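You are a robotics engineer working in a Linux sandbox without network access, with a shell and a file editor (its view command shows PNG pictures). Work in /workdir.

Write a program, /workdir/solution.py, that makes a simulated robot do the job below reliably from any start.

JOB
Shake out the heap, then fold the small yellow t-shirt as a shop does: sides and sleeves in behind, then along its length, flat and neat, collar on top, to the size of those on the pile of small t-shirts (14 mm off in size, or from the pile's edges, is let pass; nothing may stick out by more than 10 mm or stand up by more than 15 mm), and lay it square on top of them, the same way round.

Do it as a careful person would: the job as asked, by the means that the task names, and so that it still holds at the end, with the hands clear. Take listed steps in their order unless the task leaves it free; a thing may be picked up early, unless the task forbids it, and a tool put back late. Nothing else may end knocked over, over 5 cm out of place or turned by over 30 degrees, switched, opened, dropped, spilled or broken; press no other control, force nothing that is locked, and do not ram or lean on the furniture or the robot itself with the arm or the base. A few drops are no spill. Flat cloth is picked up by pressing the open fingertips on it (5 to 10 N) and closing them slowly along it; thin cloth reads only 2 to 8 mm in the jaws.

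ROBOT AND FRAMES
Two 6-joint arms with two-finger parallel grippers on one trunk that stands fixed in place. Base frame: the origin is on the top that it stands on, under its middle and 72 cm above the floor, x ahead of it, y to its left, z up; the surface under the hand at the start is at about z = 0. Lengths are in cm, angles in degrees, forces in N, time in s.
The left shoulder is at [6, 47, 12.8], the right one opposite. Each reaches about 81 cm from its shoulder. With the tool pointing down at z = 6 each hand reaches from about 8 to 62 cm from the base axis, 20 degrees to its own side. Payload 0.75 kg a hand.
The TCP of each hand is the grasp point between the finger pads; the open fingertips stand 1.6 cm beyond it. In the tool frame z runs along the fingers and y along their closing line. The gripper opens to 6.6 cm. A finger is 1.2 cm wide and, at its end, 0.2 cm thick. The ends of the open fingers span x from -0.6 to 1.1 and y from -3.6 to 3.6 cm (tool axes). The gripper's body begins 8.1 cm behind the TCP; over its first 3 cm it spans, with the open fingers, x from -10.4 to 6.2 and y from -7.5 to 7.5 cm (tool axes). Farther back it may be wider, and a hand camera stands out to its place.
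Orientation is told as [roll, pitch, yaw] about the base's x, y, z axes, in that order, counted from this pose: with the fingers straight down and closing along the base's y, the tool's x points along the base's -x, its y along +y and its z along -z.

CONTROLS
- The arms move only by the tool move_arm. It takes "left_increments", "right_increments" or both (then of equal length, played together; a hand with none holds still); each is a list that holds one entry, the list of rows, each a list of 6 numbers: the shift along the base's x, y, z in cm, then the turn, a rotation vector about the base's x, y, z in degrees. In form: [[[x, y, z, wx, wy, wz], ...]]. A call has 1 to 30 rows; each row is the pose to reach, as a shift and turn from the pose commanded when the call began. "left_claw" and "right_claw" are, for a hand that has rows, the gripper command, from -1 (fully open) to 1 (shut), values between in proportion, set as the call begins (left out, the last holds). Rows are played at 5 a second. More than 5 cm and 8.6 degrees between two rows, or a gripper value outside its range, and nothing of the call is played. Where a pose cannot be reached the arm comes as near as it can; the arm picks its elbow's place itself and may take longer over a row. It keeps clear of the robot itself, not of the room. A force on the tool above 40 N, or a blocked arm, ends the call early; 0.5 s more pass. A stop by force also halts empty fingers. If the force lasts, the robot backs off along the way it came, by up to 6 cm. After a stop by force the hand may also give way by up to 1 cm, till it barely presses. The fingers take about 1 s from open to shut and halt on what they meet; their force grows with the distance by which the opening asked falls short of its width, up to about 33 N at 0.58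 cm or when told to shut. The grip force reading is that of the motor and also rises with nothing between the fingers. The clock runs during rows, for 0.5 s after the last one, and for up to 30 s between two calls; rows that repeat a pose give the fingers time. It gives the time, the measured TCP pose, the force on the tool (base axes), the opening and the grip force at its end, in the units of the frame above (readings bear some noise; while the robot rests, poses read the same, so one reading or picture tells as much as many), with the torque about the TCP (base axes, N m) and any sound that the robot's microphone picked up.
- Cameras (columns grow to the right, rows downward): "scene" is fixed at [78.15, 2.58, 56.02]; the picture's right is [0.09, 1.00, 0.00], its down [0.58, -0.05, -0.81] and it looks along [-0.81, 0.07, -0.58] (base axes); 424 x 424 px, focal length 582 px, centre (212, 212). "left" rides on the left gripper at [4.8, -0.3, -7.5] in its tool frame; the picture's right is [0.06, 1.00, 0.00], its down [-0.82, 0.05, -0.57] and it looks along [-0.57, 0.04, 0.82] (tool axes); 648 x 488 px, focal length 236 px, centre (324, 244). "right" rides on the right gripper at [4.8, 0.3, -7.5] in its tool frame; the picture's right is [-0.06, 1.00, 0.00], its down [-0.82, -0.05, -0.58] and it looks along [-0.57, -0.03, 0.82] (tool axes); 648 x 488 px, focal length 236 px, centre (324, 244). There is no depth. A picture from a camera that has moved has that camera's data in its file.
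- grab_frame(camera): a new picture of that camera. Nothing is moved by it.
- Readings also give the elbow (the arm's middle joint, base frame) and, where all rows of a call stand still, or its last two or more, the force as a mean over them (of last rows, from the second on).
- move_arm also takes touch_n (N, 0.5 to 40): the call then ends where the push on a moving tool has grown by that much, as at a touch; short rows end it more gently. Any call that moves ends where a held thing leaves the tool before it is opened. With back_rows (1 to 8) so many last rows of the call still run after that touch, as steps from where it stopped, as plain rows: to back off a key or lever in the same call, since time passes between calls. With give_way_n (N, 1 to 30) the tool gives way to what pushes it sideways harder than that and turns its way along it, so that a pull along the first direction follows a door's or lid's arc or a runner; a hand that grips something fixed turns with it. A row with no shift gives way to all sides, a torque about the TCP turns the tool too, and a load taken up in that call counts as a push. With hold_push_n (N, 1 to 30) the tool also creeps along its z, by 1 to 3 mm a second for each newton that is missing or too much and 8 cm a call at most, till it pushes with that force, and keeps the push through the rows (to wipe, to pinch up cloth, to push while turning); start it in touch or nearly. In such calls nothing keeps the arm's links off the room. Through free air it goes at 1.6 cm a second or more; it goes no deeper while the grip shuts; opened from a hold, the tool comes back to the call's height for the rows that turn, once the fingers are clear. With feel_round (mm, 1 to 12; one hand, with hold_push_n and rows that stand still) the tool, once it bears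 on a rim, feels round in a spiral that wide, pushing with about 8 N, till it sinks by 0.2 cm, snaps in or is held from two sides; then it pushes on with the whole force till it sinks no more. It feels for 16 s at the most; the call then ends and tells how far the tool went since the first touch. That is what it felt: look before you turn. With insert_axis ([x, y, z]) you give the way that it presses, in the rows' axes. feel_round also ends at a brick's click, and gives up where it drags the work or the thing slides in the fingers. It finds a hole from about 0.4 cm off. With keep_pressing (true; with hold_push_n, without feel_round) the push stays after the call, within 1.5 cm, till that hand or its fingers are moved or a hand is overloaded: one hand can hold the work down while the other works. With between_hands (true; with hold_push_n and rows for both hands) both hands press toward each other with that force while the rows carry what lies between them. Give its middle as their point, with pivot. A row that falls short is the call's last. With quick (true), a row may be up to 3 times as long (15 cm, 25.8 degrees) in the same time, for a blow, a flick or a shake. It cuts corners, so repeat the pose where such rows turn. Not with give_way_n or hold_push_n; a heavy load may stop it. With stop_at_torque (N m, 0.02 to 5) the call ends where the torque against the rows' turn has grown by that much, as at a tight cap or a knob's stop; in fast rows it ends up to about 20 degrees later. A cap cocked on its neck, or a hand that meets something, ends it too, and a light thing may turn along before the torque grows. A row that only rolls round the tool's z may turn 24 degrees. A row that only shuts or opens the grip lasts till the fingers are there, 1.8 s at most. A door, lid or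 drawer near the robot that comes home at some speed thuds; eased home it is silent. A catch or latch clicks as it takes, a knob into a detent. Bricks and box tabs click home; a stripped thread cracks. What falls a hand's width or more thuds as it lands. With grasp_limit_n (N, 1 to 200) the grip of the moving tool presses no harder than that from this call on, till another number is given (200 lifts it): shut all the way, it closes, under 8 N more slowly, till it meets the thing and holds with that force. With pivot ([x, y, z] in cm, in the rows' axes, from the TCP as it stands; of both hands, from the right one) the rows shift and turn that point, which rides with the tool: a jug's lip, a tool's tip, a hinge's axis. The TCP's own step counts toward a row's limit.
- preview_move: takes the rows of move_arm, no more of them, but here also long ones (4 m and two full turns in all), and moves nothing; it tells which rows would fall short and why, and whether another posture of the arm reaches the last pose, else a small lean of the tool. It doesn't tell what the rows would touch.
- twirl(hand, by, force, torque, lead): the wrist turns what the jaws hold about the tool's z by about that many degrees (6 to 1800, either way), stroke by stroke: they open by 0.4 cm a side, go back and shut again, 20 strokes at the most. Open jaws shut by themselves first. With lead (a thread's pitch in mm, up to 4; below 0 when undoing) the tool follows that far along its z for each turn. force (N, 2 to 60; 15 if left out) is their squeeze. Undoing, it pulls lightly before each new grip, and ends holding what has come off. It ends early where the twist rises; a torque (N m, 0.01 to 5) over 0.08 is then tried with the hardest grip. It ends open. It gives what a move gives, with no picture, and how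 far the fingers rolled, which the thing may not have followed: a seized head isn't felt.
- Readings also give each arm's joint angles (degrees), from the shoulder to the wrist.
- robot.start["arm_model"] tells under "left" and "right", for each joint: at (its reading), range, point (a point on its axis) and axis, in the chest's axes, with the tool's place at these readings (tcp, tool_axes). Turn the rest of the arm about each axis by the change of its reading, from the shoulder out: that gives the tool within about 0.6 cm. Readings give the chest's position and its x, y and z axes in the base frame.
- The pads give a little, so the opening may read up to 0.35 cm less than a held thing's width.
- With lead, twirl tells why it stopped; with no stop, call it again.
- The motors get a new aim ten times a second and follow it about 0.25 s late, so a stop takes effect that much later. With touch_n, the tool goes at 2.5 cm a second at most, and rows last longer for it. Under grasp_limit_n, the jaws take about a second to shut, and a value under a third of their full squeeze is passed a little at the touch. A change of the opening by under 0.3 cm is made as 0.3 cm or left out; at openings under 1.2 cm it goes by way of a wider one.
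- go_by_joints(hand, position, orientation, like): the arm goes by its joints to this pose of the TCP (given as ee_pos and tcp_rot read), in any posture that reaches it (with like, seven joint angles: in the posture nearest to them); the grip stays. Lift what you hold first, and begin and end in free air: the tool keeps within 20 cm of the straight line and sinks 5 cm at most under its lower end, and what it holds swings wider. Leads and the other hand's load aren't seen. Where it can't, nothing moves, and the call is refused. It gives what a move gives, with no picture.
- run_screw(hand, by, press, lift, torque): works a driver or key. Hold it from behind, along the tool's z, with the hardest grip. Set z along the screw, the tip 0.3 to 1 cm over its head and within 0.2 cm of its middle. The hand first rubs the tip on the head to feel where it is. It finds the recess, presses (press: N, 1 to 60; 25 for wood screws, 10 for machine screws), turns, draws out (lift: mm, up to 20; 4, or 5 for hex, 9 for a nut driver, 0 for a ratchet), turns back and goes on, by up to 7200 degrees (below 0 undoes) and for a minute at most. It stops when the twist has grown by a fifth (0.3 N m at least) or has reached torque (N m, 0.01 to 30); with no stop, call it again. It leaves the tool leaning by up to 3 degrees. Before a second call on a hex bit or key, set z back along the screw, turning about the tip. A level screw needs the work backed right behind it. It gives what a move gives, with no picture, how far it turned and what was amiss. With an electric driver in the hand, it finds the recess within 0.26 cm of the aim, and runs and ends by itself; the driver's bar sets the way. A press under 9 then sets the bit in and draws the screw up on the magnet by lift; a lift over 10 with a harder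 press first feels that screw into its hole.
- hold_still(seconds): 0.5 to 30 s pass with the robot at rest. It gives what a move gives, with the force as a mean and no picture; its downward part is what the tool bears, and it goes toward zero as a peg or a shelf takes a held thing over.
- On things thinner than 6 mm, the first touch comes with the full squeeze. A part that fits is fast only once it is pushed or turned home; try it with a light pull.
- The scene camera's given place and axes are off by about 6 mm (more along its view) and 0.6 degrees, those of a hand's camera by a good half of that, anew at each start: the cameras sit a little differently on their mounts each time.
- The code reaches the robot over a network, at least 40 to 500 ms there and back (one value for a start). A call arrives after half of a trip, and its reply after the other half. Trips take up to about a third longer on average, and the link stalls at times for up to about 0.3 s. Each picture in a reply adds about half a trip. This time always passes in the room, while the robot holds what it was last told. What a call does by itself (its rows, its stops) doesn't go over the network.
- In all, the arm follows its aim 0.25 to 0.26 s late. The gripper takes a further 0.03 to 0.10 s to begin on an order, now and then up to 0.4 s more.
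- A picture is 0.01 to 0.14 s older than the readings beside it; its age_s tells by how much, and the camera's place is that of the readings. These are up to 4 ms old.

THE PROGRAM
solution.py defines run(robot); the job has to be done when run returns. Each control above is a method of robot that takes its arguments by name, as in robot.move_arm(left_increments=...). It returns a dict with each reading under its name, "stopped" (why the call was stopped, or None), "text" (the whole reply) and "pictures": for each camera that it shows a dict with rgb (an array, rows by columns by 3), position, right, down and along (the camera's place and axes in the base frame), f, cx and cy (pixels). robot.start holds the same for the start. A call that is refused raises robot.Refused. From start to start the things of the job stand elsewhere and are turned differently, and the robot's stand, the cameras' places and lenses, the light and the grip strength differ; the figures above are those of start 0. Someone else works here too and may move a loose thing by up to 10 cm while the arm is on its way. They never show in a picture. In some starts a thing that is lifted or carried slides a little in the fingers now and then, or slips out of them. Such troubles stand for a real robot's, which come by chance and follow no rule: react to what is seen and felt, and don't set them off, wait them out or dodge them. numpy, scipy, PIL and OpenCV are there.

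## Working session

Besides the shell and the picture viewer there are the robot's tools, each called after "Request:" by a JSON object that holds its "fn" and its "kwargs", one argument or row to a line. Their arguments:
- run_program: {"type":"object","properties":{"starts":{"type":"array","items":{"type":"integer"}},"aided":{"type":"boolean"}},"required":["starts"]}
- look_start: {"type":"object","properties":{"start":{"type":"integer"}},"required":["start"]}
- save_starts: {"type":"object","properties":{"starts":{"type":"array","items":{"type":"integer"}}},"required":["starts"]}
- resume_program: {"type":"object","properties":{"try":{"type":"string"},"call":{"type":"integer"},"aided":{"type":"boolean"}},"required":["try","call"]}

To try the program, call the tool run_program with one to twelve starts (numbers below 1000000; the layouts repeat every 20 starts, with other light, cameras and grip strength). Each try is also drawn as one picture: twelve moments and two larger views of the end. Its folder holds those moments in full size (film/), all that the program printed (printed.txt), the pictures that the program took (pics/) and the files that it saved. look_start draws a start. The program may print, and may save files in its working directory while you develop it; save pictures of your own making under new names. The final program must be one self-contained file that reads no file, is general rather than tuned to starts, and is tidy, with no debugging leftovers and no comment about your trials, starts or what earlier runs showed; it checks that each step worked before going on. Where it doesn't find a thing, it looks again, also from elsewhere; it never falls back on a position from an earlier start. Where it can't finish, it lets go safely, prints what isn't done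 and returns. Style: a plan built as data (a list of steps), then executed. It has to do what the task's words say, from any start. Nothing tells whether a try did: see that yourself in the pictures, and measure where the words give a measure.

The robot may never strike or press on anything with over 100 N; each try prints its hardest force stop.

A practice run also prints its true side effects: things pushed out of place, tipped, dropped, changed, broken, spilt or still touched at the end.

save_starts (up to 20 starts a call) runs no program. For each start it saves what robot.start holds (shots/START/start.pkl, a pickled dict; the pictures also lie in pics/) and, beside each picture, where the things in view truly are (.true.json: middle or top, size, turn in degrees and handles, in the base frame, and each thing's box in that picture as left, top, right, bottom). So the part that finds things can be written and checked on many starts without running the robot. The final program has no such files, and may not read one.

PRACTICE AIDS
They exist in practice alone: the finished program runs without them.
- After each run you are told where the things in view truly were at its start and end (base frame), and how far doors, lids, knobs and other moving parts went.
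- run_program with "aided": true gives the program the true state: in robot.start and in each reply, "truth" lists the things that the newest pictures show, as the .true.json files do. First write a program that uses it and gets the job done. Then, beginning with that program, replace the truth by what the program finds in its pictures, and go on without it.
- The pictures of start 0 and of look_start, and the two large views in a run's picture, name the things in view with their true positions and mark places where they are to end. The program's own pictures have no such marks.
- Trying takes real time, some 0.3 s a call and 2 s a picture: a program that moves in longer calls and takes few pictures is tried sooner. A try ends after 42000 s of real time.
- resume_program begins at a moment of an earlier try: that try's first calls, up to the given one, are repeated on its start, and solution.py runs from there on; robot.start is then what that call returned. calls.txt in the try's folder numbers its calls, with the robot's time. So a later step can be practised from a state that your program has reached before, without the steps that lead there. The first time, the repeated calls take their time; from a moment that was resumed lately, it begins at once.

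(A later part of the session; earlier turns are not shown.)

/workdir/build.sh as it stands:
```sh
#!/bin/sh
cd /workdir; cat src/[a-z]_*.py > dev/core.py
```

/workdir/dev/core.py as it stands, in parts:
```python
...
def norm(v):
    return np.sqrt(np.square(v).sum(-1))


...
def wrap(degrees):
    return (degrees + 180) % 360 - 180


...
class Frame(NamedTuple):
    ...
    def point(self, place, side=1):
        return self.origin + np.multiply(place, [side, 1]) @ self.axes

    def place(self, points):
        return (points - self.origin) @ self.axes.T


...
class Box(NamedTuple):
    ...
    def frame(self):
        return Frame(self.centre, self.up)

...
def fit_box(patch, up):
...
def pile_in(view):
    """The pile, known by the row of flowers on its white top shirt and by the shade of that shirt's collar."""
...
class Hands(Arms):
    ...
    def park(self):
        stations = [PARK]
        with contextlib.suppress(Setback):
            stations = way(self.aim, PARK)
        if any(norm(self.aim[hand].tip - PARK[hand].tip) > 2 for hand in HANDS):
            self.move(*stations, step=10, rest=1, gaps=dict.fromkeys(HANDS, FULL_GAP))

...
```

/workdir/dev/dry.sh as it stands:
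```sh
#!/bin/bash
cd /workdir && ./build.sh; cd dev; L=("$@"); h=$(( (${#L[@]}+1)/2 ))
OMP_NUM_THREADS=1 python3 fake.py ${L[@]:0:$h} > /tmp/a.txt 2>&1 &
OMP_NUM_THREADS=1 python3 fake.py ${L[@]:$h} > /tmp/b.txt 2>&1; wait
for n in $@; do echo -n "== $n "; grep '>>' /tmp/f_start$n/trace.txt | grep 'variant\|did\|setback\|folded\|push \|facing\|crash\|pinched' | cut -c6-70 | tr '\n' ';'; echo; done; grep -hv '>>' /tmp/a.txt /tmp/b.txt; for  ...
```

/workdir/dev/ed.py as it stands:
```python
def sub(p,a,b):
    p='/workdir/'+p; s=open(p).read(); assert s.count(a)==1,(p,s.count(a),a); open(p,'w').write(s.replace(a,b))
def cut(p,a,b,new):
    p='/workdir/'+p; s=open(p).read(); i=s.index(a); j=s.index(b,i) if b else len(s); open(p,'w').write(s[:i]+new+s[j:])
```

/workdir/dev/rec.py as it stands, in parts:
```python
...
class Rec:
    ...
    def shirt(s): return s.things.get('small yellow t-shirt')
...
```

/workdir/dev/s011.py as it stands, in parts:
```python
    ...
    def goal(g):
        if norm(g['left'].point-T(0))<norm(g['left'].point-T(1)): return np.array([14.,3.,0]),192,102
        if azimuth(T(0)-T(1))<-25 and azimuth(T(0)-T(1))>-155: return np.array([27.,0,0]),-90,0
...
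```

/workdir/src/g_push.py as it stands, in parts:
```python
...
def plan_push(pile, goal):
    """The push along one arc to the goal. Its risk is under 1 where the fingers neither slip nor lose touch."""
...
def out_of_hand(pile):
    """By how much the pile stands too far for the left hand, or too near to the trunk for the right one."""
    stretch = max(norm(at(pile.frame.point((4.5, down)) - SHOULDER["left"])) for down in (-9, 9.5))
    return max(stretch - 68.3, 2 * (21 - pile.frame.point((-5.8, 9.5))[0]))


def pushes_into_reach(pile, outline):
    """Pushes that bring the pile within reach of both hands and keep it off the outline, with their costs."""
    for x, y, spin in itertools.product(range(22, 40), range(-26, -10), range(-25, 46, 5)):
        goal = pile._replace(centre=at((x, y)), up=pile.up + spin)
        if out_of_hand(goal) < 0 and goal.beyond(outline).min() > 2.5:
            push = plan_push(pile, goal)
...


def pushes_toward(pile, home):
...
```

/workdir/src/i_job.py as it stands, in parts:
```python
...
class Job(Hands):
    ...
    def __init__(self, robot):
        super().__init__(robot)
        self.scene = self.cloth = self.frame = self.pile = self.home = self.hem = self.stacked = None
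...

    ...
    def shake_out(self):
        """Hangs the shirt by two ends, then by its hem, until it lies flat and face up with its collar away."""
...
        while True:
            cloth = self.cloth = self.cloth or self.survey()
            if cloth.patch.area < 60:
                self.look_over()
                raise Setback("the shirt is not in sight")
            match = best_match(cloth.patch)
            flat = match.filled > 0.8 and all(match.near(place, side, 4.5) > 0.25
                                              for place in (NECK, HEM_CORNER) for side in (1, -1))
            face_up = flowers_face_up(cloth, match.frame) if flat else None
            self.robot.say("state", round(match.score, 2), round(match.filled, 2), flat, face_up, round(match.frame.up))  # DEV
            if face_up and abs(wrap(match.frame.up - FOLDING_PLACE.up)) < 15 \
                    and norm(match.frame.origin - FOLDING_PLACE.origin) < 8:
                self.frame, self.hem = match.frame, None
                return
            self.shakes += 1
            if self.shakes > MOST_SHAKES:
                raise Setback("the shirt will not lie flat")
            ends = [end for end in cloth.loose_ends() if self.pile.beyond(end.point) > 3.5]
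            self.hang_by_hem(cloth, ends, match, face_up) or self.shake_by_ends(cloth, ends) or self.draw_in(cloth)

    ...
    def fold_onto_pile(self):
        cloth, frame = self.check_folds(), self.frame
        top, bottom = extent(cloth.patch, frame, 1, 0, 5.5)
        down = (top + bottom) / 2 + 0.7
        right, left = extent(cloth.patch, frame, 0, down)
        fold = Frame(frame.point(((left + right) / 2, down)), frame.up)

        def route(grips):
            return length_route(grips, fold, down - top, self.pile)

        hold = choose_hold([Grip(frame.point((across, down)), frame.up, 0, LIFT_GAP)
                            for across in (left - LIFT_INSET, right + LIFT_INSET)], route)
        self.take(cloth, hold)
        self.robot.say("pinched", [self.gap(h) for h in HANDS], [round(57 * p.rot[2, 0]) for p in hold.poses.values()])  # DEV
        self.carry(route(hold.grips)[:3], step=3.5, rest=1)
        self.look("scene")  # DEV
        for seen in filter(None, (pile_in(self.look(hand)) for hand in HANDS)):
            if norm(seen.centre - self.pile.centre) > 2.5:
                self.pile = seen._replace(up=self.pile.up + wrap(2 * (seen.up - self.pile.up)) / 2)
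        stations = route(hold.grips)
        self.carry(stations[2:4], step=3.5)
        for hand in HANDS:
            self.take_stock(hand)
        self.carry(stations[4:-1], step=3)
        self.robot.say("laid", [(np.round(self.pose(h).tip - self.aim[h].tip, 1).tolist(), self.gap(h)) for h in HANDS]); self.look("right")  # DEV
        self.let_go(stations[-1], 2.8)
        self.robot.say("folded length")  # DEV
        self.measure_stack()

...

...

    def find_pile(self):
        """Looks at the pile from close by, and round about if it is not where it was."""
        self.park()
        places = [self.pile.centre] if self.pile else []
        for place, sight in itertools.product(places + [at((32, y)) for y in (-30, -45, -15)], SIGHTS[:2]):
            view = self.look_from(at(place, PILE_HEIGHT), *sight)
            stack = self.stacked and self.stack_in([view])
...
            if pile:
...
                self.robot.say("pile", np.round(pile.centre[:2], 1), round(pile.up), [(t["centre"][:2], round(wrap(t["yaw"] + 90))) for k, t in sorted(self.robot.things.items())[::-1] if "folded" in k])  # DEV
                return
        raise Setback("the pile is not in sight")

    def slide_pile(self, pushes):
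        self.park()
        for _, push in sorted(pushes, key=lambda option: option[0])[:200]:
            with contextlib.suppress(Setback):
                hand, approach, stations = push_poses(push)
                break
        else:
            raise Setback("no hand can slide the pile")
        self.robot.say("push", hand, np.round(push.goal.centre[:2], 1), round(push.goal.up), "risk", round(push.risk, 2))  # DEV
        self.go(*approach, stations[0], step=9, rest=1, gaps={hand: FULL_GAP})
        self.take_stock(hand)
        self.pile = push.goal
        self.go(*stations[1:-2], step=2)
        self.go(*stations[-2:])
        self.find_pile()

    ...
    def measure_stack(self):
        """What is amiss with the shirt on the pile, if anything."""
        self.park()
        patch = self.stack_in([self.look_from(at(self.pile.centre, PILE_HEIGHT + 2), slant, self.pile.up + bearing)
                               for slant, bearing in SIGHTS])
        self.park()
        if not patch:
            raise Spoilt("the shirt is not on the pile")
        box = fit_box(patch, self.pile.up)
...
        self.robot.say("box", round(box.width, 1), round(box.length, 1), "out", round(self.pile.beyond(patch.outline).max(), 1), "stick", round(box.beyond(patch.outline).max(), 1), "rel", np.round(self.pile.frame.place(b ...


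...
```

```bash
cd /workdir/dev; export OMP_NUM_THREADS=1; python3 - <<'E'
from ed import *
cut('src/g_push.py','def pushes_toward','','''def pushes_toward(pile, home):
    """Pushes that end at or near the pile's own place, or else half way there, with their costs."""
    for part, x, y, spin in itertools.product((1, 0.5), *[(-6, -4, -2, -1, 0, 1, 2, 4, 6)] * 2, range(-24, 25, 6)):
        push = plan_push(pile, pile._replace(centre=pile.centre + part * (home.centre - pile.centre) + (x, y, 0),
                                             up=pile.up + part * wrap(home.up - pile.up) + spin))
        yield 4 * max(push.risk, 0.7) + np.hypot(x, y) + abs(spin) / 6 - 10 * part, push
''')
sub('src/g_push.py',"yield push.risk + norm(goal.centre - pile.centre) / 25 + abs(spin) / 100 + out_of_hand(goal) / 4, push",
 "yield (max(push.risk, 0.5) + norm(goal.centre - pile.centre) / 25 + abs(spin) / 100\n                   + max(out_of_hand(goal), -2) / 4 + max(x - 29, 0) / 15), push")
sub('src/i_job.py',"option[0])[:12]:","option[0])[:200]:")
sub('src/i_job.py',"""            pile = fit_box(stack, self.pile.up) if stack else pile_in(view)
            if pile:
                self.pile = Box(pile.centre, pile.up, PILE_WIDTH, PILE_LENGTH)
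""","""            pile = self.pile_under(fit_box(stack, self.pile.up)) if stack else pile_in(view)
            if pile:
                self.pile = pile
""")
sub('src/i_job.py',"    def find_pile(self):",'''    def pile_under(self, shirt):
        """The pile has moved as the shirt on it has."""
        was, pile = self.stacked
        return pile._replace(centre=shirt.frame.point(was.frame.place(pile.centre)), up=pile.up + shirt.up - was.up)

    def find_pile(self):''')
sub('src/i_job.py',"""        self.stacked = True
        self.park()
        self.measure_stack()""","""        self.measure_stack()""")
sub('src/i_job.py',"""        box = fit_box(patch, self.pile.up)
""","""        box = fit_box(patch, self.pile.up)
        self.stacked = box, self.pile
""")
sub('src/i_job.py',"self.home = self.hem = None\n        self.folded, self.spent, self.shakes, self.stacked = [], [], 0, False","self.home = self.hem = self.stacked = None\n        self.folded, self.spent, self.shakes = [], [], 0")
sub('src/i_job.py',"self.folded, self.stacked = [], False","self.folded, self.stacked = [], None")
E
cd ..; dev/dry.sh 41 42 45 48 49 50 58 40 43 44 53 54 | sed 's/did (ends) 36;//; s/folded -1 11.5;folded 1 11.5;//' | cut -c1-260
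```

```text
== 41 variant (3.2, 6.4);facing True [30.  6.  0.] 110;did hem;push right [ 29. -18.] 23 risk 0.41;pinched [0.4, 0.4] [-19, -19];folded length;push right [ 27.6 -42.1] -17 risk 0.42;
== 42 variant (2.4, 6.4);facing False [30.  6.  0.] 90;did swap;did hem;push right [ 29. -19.] 20 risk 0.23;pinched [0.4, 0.4] [19, -27];folded length;push right [ 33.8 -41.1] 15 risk 0.22;
== 45 variant (3.9, 6.4);facing True [30.  6.  0.] 90;did hem;push right [ 28. -18.] 27 risk 1.07;pinched [0.4, 0.4] [-27, 28];folded length;push right [ 28.9 -29. ] 32 risk 1.05;
== 48 variant (3.2, 4.4);facing False [30.  6.  0.] 110;did swap;did hem;push right [ 30. -17.] 12 risk 0.53;pinched [0.4, 0.4] [-19, -19];folded length;push right [ 30.1 -40.9] 12 risk 0.5;
== 49 variant (3.9, 5.2);facing False [30.  6.  0.] 110;did swap;did hem;push right [ 31. -15.] 8 risk 1.15;pinched [0.4, 0.4] [-27, 28];folded length;push right [ 31.1 -24.8] -37 risk 1.13;
== 50 variant (2.4, 5.2);facing True [30.  6.  0.] 90;did hem;push right [ 28. -18.] 27 risk 0.15;pinched [0.4, 0.4] [19, -27];folded length;push right [ 36.2 -32.7] 37 risk 0.14;
== 58 variant (3.2, 5.4);facing True [30.  6.  0.] 110;did hem;push right [ 29. -18.] 21 risk 0.5;pinched [0.4, 0.4] [-19, -19];folded length;push right [ 34.7 -31.8] 1 risk 0.51;
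== 40 variant (3.2, 6.4);facing True [30.  6.  0.] 90;did hem;push right [ 31. -15.] 8 risk 0.63;pinched [0.4, 0.4] [28, -27];folded length;push right [ 29.  -26.8] -22 risk 0.62;
== 43 variant (3.9, 6.4);facing True [30.  6.  0.] 110;did hem;push right [ 30. -17.] 13 risk 0.44;pinched [0.4, 0.4] [28, -27];folded length;push right [ 28.  -32.2] -7 risk 0.43;
== 44 variant (1.5, 6.4);facing True [30.  6.  0.] 90;did hem;push right [ 31. -15.] 6 risk 0.54;pinched [0.4, 0.4] [19, -19];folded length;push right [ 27.2 -47.7] 6 risk 0.51;
== 53 variant (3.2, 5.4);facing True [30.  0.  0.] 110;did hem;push right [ 30. -17.] 13 risk 0.45;pinched [0.4, 0.4] [28, -19];folded length;push right [ 36.2 -42.6] -7 risk 0.46;
== 54 variant (2.6, 6.4);facing False [30.  6.  0.] 70;did swap;did hem;push right [ 29. -18.] 22 risk 0.08;pinched [0.4, 0.4] [19, -27];folded length;push right [ 36.5 -41.6] 17 risk 0.08;
41 t 176 off [ 2.7 -0.8  2. ]
42 t 178 off [2.7 0.6 2. ]
45 t 170 off [2.1 1.3 2. ]
48 t 198 off [1.8 0.7 2. ]
49 t 195 off [ 1.8 -1.2  2. ]
50 t 159 off [1.6 1.1 2. ]
58 t 173 off [ 2.7 -0.   2. ]
40 t 176 off [ 2.6 -1.1  2. ]
43 t 182 off [ 3.  -0.4  2. ]
44 t 177 off [3.2 0.4 2. ]
53 t 185 off [ 2.4 -0.5  2. ]
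54 t 195 off [2.6 0.6 2. ]
```

Request:
{"fn": "run_program", "kwargs": {
  "starts": [41,42,45,48,49,50,58,40,43,44,53,54],
  "aided": true
}}

```text
start 41: the program ran to its end; ended at 412 s after 216 calls; force stops 0; side effects: none; picture: runs/012_start41/film.png
truly, at the start (base frame, cm): small yellow t-shirt middle [35.6, 7.6, 2.1], its own corners (two of the hem, then the upper outer ends) [[36.0, 17.5, 0.2], [32.7, 13.5, 2.2], [23.3, 8.7, 0.3], [43.9, 2.1, 0.1]], the middle of its top edge [26.8, 5.0, 0.8], 26% lying open; folded white t-shirt middle [27.6, -42.1, 3.0], turned -107.0 degrees; folded pink t-shirt middle [27.8, -42.4, 1.0], turned -108.0 degrees; top towel arm middle [71.7, 31.3, 35.0], turned to 12.0 degrees (shut 0.0, open 122.0)
truly, at the end (base frame, cm): small yellow t-shirt middle [27.1, -40.7, 5.2], its own corners (two of the hem, then the upper outer ends) [[35.8, -32.2, 4.8], [30.9, -48.1, 4.6], [32.0, -43.0, 4.9], [29.8, -39.7, 4.5]], the middle of its top edge [35.7, -42.6, 4.4], 33% lying open; folded white t-shirt middle [28.0, -41.5, 3.0], turned -105.0 degrees; top towel arm middle [71.7, 31.3, 35.0], turned to 12.0 degrees (shut 0.0, open 122.0)
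truly, parts that move: top towel arm turns from 0 (shut) to 122 (open) degrees: 12 at the start, 12 to 12 on the way, 12 at the end; lowest towel arm turns from 0 (shut) to 122 (open) degrees: 42 at the start, 42 to 42 on the way, 42 at the end; second towel arm turns from 0 (shut) to 122 (open) degrees: 77 at the start, 77 to 77 on the way, 77 at the end
Could not fold the other side and its sleeve in behind: the shirt does not lie flat with its sides in

start 42: the program ran to its end; ended at 210 s after 125 calls; force stops 0; side effects: none; picture: runs/012_start42/film.png
truly, at the start (base frame, cm): small yellow t-shirt middle [35.2, 7.4, 2.1], its own corners (two of the hem, then the upper outer ends) [[25.3, 8.2, 0.2], [29.2, 4.8, 2.2], [33.6, -4.8, 0.3], [41.0, 15.5, 0.1]], the middle of its top edge [37.5, -1.5, 0.8], 26% lying open; folded white t-shirt middle [33.8, -41.1, 3.0], turned -75.0 degrees; folded pink t-shirt middle [34.1, -41.3, 1.0], turned -77.0 degrees; top towel arm middle [71.7, 31.3, 35.0], turned to 12.0 degrees (shut 0.0, open 122.0); glass cloth middle [74.2, 21.5, 16.1], its own corners [[80.5, 31.3, 5.9], [66.7, 13.7, 5.7], [67.9, 12.6, 6.0], [82.0, 29.5, 6.0]], 13% lying open
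truly, at the end (base frame, cm): small yellow t-shirt middle [31.0, -43.7, 6.3], its own corners (two of the hem, then the upper outer ends) [[28.4, -46.7, 8.4], [39.5, -45.5, 4.8], [40.0, -44.1, 4.7], [25.9, -44.5, 7.8]], the middle of its top edge [27.8, -49.9, 7.8], 20% lying open; top towel arm middle [71.7, 31.3, 35.0], turned to 12.0 degrees (shut 0.0, open 122.0)
truly, parts that move: top towel arm turns from 0 (shut) to 122 (open) degrees: 12 at the start, 12 to 12 on the way, 12 at the end; lowest towel arm turns from 0 (shut) to 122 (open) degrees: 42 at the start, 42 to 42 on the way, 42 at the end

start 45: the program ran to its end; ended at 236 s after 138 calls; force stops 1, the hardest at 40 N; side effects: none; picture: runs/012_start45/film.png
truly, at the start (base frame, cm): small yellow t-shirt middle [35.2, 7.4, 2.1], its own corners (two of the hem, then the upper outer ends) [[25.3, 8.2, 0.2], [29.2, 4.8, 2.2], [33.6, -4.8, 0.3], [41.0, 15.5, 0.1]], the middle of its top edge [37.4, -1.5, 0.8], 26% lying open; folded white t-shirt middle [28.9, -29.0, 3.0], turned -58.0 degrees; folded pink t-shirt middle [29.3, -29.1, 1.0], turned -59.0 degrees; glass cloth middle [74.2, 21.5, 16.1], its own corners [[80.5, 31.3, 5.9], [66.7, 13.7, 5.7], [67.9, 12.6, 6.0], [82.0, 29.5, 6.0]], 13% lying open; lowest towel arm middle [76.5, 24.4, 26.0], turned to 42.0 degrees (shut 0.0, open 122.0)
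truly, at the end (base frame, cm): small yellow t-shirt middle [22.5, -30.3, 5.8], its own corners (two of the hem, then the upper outer ends) [[25.4, -27.5, 8.8], [32.6, -29.5, 4.2], [32.1, -28.1, 4.4], [23.7, -30.2, 8.7]], the middle of its top edge [28.0, -29.7, 7.2], 23% lying open; folded white t-shirt middle [27.3, -27.8, 3.0], turned -64.0 degrees; folded pink t-shirt middle [27.3, -27.9, 1.0], turned -66.0 degrees
truly, parts that move: lowest towel arm turns from 0 (shut) to 122 (open) degrees: 42 at the start, 42 to 42 on the way, 42 at the end; top towel arm turns from 0 (shut) to 122 (open) degrees: 12 at the start, 12 to 12 on the way, 12 at the end
Could not slide the pile to where both hands reach it: stopped in row 6 (right hand): the force on the tool passed its limit at 40 N (the readings are from after the stop); the commanded pose is now the measured one

start 48: the program ran to its end; ended at 351 s after 210 calls; force stops 0; side effects: nieta pile was pushed out of place; picture: runs/012_start48/film.png
truly, at the start (base frame, cm): small yellow t-shirt middle [35.2, 7.3, 2.1], its own corners (two of the hem, then the upper outer ends) [[26.0, 3.6, 0.2], [31.0, 2.3, 2.2], [39.2, -4.4, 0.3], [36.8, 17.1, 0.1]], the middle of its top edge [41.2, 0.3, 0.8], 27% lying open; glass cloth middle [74.2, 21.5, 16.1], its own corners [[80.5, 31.3, 5.9], [66.7, 13.7, 5.7], [67.9, 12.6, 6.0], [82.0, 29.5, 6.0]], 13% lying open; folded white t-shirt middle [30.1, -40.9, 3.0], turned -78.0 degrees; folded pink t-shirt middle [30.5, -41.1, 1.0], turned -79.0 degrees; lowest towel arm middle [76.5, 24.4, 26.0], turned to 42.0 degrees (shut 0.0, open 122.0)
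truly, at the end (base frame, cm): small yellow t-shirt middle [34.1, -12.7, 5.4], its own corners (two of the hem, then the upper outer ends) [[31.0, -6.9, 0.2], [31.2, -20.1, 4.3], [27.2, -18.5, 6.5], [34.4, -10.4, 1.9]], the middle of its top edge [37.2, -15.3, 0.2], 19% lying open; folded white t-shirt middle [27.5, -18.1, 3.0], turned -70.0 degrees; folded pink t-shirt middle [27.6, -18.0, 1.0], turned -72.0 degrees
truly, parts that move: lowest towel arm turns from 0 (shut) to 122 (open) degrees: 42 at the start, 42 to 42 on the way, 42 at the end; top towel arm turns from 0 (shut) to 122 (open) degrees: 12 at the start, 12 to 12 on the way, 12 at the end
Could not fold the other side and its sleeve in behind: the cloth is not in the fingers
Could not fold the shirt along its length onto the pile: stopped in row 14 (left hand): the held thing left the tool; the commanded pose is now the measured one
Could not fold the shirt along its length onto the pile: the shirt is bunched up
Could not slide the pile back to its place: the pile is not in sight
Could not slide the pile back to its place: the pile is not in sight
Could not slide the pile back to its place: the pile is not in sight
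Could not slide the pile back to its place: the pile is not in sight
Could not slide the pile back to its place: the pile is not in sight
Not done: slide the pile back to its place; shake the shirt out and lay it face up; fold one side and its sleeve in behind; fold the other side and its sleeve in behind; slide the pile to where both hands reach it; fold the shirt along its length onto the pile; slide the pile back to its place; look the finished pile over
Could not slide the pile back to its place: the pile is not in sight
Not done: slide the pile back to its place

start 49: the program ran to its end; ended at 390 s after 245 calls; force stops 0; side effects: none; picture: runs/012_start49/film.png
truly, at the start (base frame, cm): small yellow t-shirt middle [35.2, 7.3, 2.1], its own corners (two of the hem, then the upper outer ends) [[25.3, 6.5, 0.2], [29.7, 3.8, 2.2], [35.7, -4.9, 0.3], [39.5, 16.3, 0.1]], the middle of its top edge [38.9, -1.0, 0.8], 27% lying open; folded white t-shirt middle [31.1, -24.8, 3.0], turned -127.0 degrees; folded pink t-shirt middle [31.2, -25.2, 1.0], turned -128.0 degrees
truly, at the end (base frame, cm): small yellow t-shirt middle [36.1, 4.1, 0.4], its own corners (two of the hem, then the upper outer ends) [[47.5, -13.3, 1.5], [24.8, -12.9, 0.3], [17.3, 12.8, 0.4], [42.6, 12.2, 1.1]], the middle of its top edge [37.6, 19.6, 0.2], 85% lying open; folded white t-shirt middle [29.6, -24.2, 3.0], turned -110.0 degrees; folded pink t-shirt middle [29.6, -24.9, 1.0], turned -111.0 degrees
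truly, parts that move: lowest towel arm turns from 0 (shut) to 122 (open) degrees: 42 at the start, 42 to 42 on the way, 42 at the end; top towel arm turns from 0 (shut) to 122 (open) degrees: 12 at the start, 12 to 12.7 on the way, 12.7 at the end; second towel arm turns from 0 (shut) to 122 (open) degrees: 77 at the start, 77 to 77 on the way, 77 at the end
Could not fold the shirt along its length onto the pile: the way is blocked
Could not fold the shirt along its length onto the pile: the shirt is bunched up
Could not shake the shirt out and lay it face up: the cloth is not in the fingers
Could not shake the shirt out and lay it face up: the shirt will not lie flat
Could not shake the shirt out and lay it face up: the shirt will not lie flat
Could not shake the shirt out and lay it face up: the shirt will not lie flat
Could not shake the shirt out and lay it face up: the shirt will not lie flat
Could not shake the shirt out and lay it face up: the shirt will not lie flat
Not done: shake the shirt out and lay it face up; fold one side and its sleeve in behind; fold the other side and its sleeve in behind; slide the pile to where both hands reach it; fold the shirt along its length onto the pile; slide the pile back to its place; look the finished pile over

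start 50: the program ran to its end; ended at 182 s after 117 calls; force stops 0; side effects: none; picture: runs/012_start50/film.png
truly, at the start (base frame, cm): small yellow t-shirt middle [35.4, 7.5, 2.1], its own corners (two of the hem, then the upper outer ends) [[29.2, 15.3, 0.2], [29.4, 10.1, 2.2], [25.4, 0.4, 0.3], [45.2, 8.9, 0.1]], the middle of its top edge [30.5, -0.2, 0.8], 27% lying open; folded white t-shirt middle [36.2, -32.7, 3.0], turned -53.0 degrees; folded pink t-shirt middle [36.6, -32.8, 1.0], turned -55.0 degrees
truly, at the end (base frame, cm): small yellow t-shirt middle [33.6, -32.9, 5.1], its own corners (two of the hem, then the upper outer ends) [[33.2, -21.4, 0.2], [42.8, -38.7, 1.8], [37.7, -31.2, 4.7], [37.7, -31.0, 5.5]], the middle of its top edge [41.4, -28.5, 4.6], 34% lying open; folded white t-shirt middle [34.4, -32.9, 3.0], turned -63.0 degrees; folded pink t-shirt middle [34.7, -32.8, 1.0], turned -64.0 degrees
truly, parts that move: lowest towel arm turns from 0 (shut) to 122 (open) degrees: 42 at the start, 42 to 42 on the way, 42 at the end; top towel arm turns from 0 (shut) to 122 (open) degrees: 12 at the start, 12 to 12 on the way, 12 at the end

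start 58: the program ran to its end; ended at 205 s after 116 calls; force stops 0; side effects: none; picture: runs/012_start58/film.png
truly, at the start (base frame, cm): small yellow t-shirt middle [35.2, 7.4, 2.1], its own corners (two of the hem, then the upper outer ends) [[25.3, 7.5, 0.2], [29.4, 4.3, 2.2], [34.5, -4.9, 0.3], [40.4, 15.9, 0.1]], the middle of its top edge [38.1, -1.3, 0.8], 27% lying open; folded white t-shirt middle [34.7, -31.8, 3.0], turned -89.0 degrees; folded pink t-shirt middle [35.1, -32.0, 1.0], turned -90.0 degrees
truly, at the end (base frame, cm): small yellow t-shirt middle [33.2, -31.6, 5.0], its own corners (two of the hem, then the upper outer ends) [[39.3, -23.6, 0.2], [39.9, -39.7, 3.2], [39.7, -34.4, 5.3], [36.2, -28.0, 4.5]], the middle of its top edge [42.1, -31.5, 4.3], 34% lying open; folded white t-shirt middle [34.3, -31.6, 3.0], turned -89.0 degrees; folded pink t-shirt middle [34.6, -31.8, 1.0], turned -90.0 degrees
truly, parts that move: lowest towel arm turns from 0 (shut) to 122 (open) degrees: 42 at the start, 42 to 42 on the way, 42 at the end; top towel arm turns from 0 (shut) to 122 (open) degrees: 12 at the start, 12 to 12 on the way, 12 at the end; second towel arm turns from 0 (shut) to 122 (open) degrees: 77 at the start, 77 to 77 on the way, 77 at the end

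start 40: the program ran to its end; ended at 383 s after 239 calls; force stops 0; side effects: none; picture: runs/012_start40/film.png
truly, at the start (base frame, cm): small yellow t-shirt middle [35.6, 7.1, 2.1], its own corners (two of the hem, then the upper outer ends) [[42.1, -0.5, 0.2], [41.7, 4.7, 2.2], [45.3, 14.6, 0.3], [25.8, 5.3, 0.1]], the middle of its top edge [40.3, 14.9, 0.8], 26% lying open; folded white t-shirt middle [29.0, -26.8, 3.0], turned -112.0 degrees; folded pink t-shirt middle [29.2, -27.2, 1.0], turned -113.0 degrees; glass cloth middle [74.2, 21.5, 16.1], its own corners [[80.5, 31.3, 5.9], [66.7, 13.7, 5.7], [67.9, 12.6, 6.0], [82.0, 29.5, 6.0]], 13% lying open; lowest towel arm middle [76.5, 24.4, 26.0], turned to 42.0 degrees (shut 0.0, open 122.0)
truly, at the end (base frame, cm): small yellow t-shirt middle [43.0, 1.6, 1.5], its own corners (two of the hem, then the upper outer ends) [[43.7, 21.6, 0.3], [35.2, 8.3, 0.2], [51.1, -11.5, 0.6], [36.3, -2.6, 0.1]], the middle of its top edge [41.4, -9.7, 0.2], 34% lying open; folded white t-shirt middle [29.4, -27.7, 3.0], turned -110.0 degrees; folded pink t-shirt middle [29.3, -28.0, 1.0], turned -112.0 degrees
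truly, parts that move: lowest towel arm turns from 0 (shut) to 122 (open) degrees: 42 at the start, 42 to 42 on the way, 42 at the end; top towel arm turns from 0 (shut) to 122 (open) degrees: 12 at the start, 12 to 12 on the way, 12 at the end; second towel arm turns from 0 (shut) to 122 (open) degrees: 77 at the start, 77 to 77 on the way, 77 at the end
Could not fold one side and its sleeve in behind: stopped in row 5 (left hand): the held thing left the tool; the commanded pose is now the measured one
Could not fold the shirt along its length onto the pile: the way is blocked
Could not fold the shirt along its length onto the pile: the shirt is bunched up
Could not shake the shirt out and lay it face up: the shirt is no longer where it was seen
Could not shake the shirt out and lay it face up: stopped in row 3 (left hand): the held thing left the tool; the commanded pose is now the measured one
Could not shake the shirt out and lay it face up: the shirt will not lie flat
Could not shake the shirt out and lay it face up: the shirt will not lie flat
Could not shake the shirt out and lay it face up: the shirt will not lie flat
Not done: shake the shirt out and lay it face up; fold one side and its sleeve in behind; fold the other side and its sleeve in behind; slide the pile to where both hands reach it; fold the shirt along its length onto the pile; slide the pile back to its place; look the finished pile over

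start 43: the program ran to its end; ended at 235 s after 142 calls; force stops 0; side effects: none; picture: runs/012_start43/film.png
truly, at the start (base frame, cm): small yellow t-shirt middle [35.6, 7.0, 2.1], its own corners (two of the hem, then the upper outer ends) [[40.4, -1.7, 0.2], [41.1, 3.5, 2.2], [46.6, 12.5, 0.3], [25.6, 7.3, 0.1]], the middle of its top edge [41.7, 13.8, 0.8], 27% lying open; folded white t-shirt middle [28.0, -32.2, 3.0], turned -97.0 degrees; folded pink t-shirt middle [28.3, -32.5, 1.0], turned -99.0 degrees; glass cloth middle [74.2, 21.5, 16.1], its own corners [[80.5, 31.3, 5.9], [66.7, 13.7, 5.7], [67.9, 12.6, 6.0], [82.0, 29.5, 6.0]], 13% lying open; lowest towel arm middle [76.5, 24.4, 26.0], turned to 42.0 degrees (shut 0.0, open 122.0)
truly, at the end (base frame, cm): small yellow t-shirt middle [23.3, -30.1, 6.0], its own corners (two of the hem, then the upper outer ends) [[27.2, -26.5, 7.8], [32.5, -36.5, 4.7], [31.9, -29.4, 4.7], [23.4, -29.0, 7.2]], the middle of its top edge [27.3, -30.2, 7.2], 23% lying open; folded white t-shirt middle [28.0, -30.9, 3.0], turned -102.0 degrees
truly, parts that move: lowest towel arm turns from 0 (shut) to 122 (open) degrees: 42 at the start, 42 to 42 on the way, 42 at the end

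start 44: the program ran to its end; ended at 250 s after 148 calls; force stops 0; side effects: none; picture: runs/012_start44/film.png
truly, at the start (base frame, cm): small yellow t-shirt middle [40.7, 2.1, 2.1], its own corners (two of the hem, then the upper outer ends) [[49.9, -1.6, 0.2], [47.2, 2.8, 2.2], [45.9, 13.3, 0.3], [32.8, -3.9, 0.1]], the middle of its top edge [41.2, 11.3, 0.8], 26% lying open; folded white t-shirt middle [27.2, -47.7, 3.0], turned -84.0 degrees; folded pink t-shirt middle [27.5, -47.9, 1.0], turned -85.0 degrees
truly, at the end (base frame, cm): small yellow t-shirt middle [25.9, -46.3, 5.1], its own corners (two of the hem, then the upper outer ends) [[27.1, -36.7, 0.2], [30.8, -55.0, 2.9], [31.6, -48.7, 4.4], [28.3, -44.3, 4.5]], the middle of its top edge [34.9, -43.7, 4.3], 33% lying open
truly, parts that move: lowest towel arm turns from 0 (shut) to 122 (open) degrees: 42 at the start, 42 to 42 on the way, 42 at the end

start 53: the program ran to its end; ended at 326 s after 204 calls; force stops 0; side effects: none; picture: runs/012_start53/film.png
truly, at the start (base frame, cm): small yellow t-shirt middle [35.5, 7.0, 2.1], its own corners (two of the hem, then the upper outer ends) [[38.2, -2.5, 0.2], [40.1, 2.3, 2.2], [47.5, 9.8, 0.3], [25.9, 9.6, 0.1]], the middle of its top edge [43.0, 12.2, 0.8], 27% lying open; folded white t-shirt middle [36.2, -42.6, 3.0], turned -97.0 degrees; folded pink t-shirt middle [36.5, -42.9, 1.0], turned -98.0 degrees
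truly, at the end (base frame, cm): small yellow t-shirt middle [35.6, -41.1, 5.2], its own corners (two of the hem, then the upper outer ends) [[42.4, -33.5, 0.2], [40.7, -51.1, 5.3], [39.8, -43.1, 4.5], [39.3, -39.7, 4.7]], the middle of its top edge [44.6, -42.4, 4.4], 32% lying open; folded white t-shirt middle [36.5, -42.1, 3.0], turned -99.0 degrees; top towel arm middle [71.7, 31.3, 35.0], turned to 12.0 degrees (shut 0.0, open 122.0)
truly, parts that move: lowest towel arm turns from 0 (shut) to 122 (open) degrees: 42 at the start, 42 to 42 on the way, 42 at the end; top towel arm turns from 0 (shut) to 122 (open) degrees: 12 at the start, 12 to 12 on the way, 12 at the end; second towel arm turns from 0 (shut) to 122 (open) degrees: 77 at the start, 77 to 77 on the way, 77 at the end
Could not shake the shirt out and lay it face up: stopped in row 4 (left hand): the held thing left the tool; the commanded pose is now the measured one

start 54: the program ran to its end; ended at 314 s after 191 calls; force stops 0; side effects: none; picture: runs/012_start54/film.png
truly, at the start (base frame, cm): small yellow t-shirt middle [35.6, 7.1, 2.1], its own corners (two of the hem, then the upper outer ends) [[42.0, -0.6, 0.2], [41.7, 4.6, 2.2], [45.5, 14.4, 0.3], [25.8, 5.5, 0.1]], the middle of its top edge [40.4, 14.8, 0.8], 27% lying open; folded white t-shirt middle [36.5, -41.6, 3.0], turned -73.0 degrees
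truly, at the end (base frame, cm): small yellow t-shirt middle [35.3, -40.8, 5.6], its own corners (two of the hem, then the upper outer ends) [[41.5, -32.7, 5.2], [42.6, -44.9, 5.1], [40.5, -41.1, 4.4], [38.0, -38.7, 4.8]], the middle of its top edge [43.2, -38.8, 4.3], 31% lying open; folded white t-shirt middle [35.9, -40.6, 3.0], turned -80.0 degrees
truly, parts that move: lowest towel arm turns from 0 (shut) to 122 (open) degrees: 42 at the start, 42 to 42 on the way, 42 at the end; top towel arm turns from 0 (shut) to 122 (open) degrees: 12 at the start, 12 to 12 on the way, 12 at the end; second towel arm turns from 0 (shut) to 122 (open) degrees: 77 at the start, 77 to 77 on the way, 77 at the end
Could not shake the shirt out and lay it face up: stopped in row 4 (left hand): the held thing left the tool; the commanded pose is now the measured one
```

```bash
cd /workdir; ls; ls runs | tail -14; wc -l src/*.py; cat build.sh; cat solution.py
```

```text
build.sh
dev
pics
runs
shots
solution.py
src
start0
view
011_start37
011_start8
012_start40
012_start41
012_start42
012_start43
012_start44
012_start45
012_start48
012_start49
012_start50
012_start53
012_start54
012_start58
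  150 src/a_base.py
  198 src/b_see.py
   89 src/c_move.py
  194 src/d_cloth.py
   56 src/e_find.py
  235 src/f_hands.py
   76 src/g_push.py
  110 src/h_routes.py
  354 src/i_job.py
 1462 total
#!/bin/sh
cd /workdir; cat src/[a-z]_*.py > dev/core.py
import sys; sys.path.insert(0,'/workdir/dev')
import core, time, traceback
from rec import Rec, start_number
STARTS=[41,42,45,48,49,50,58,40,43,44,53,54]
V=[(3.2,6.4),(2.4,6.4),(3.9,6.4),(3.2,4.4),(3.9,5.2),(2.4,5.2),(3.2,5.4),(3.2,6.4),(3.9,6.4),(1.5,6.4),(3.2,5.4),(2.6,6.4)]
def run(robot):
    R=Rec(robot,limit=125); n=start_number(); k=STARTS.index(n) if n in STARTS else n%12
    core.LIFT_INSET,core.LIFT_GAP=V[k]; R.say('variant',V[k])
    try: core.run(R)
    except TimeoutError: R.say('timeout')
    except Exception: R.say('crash',traceback.format_exc())
```

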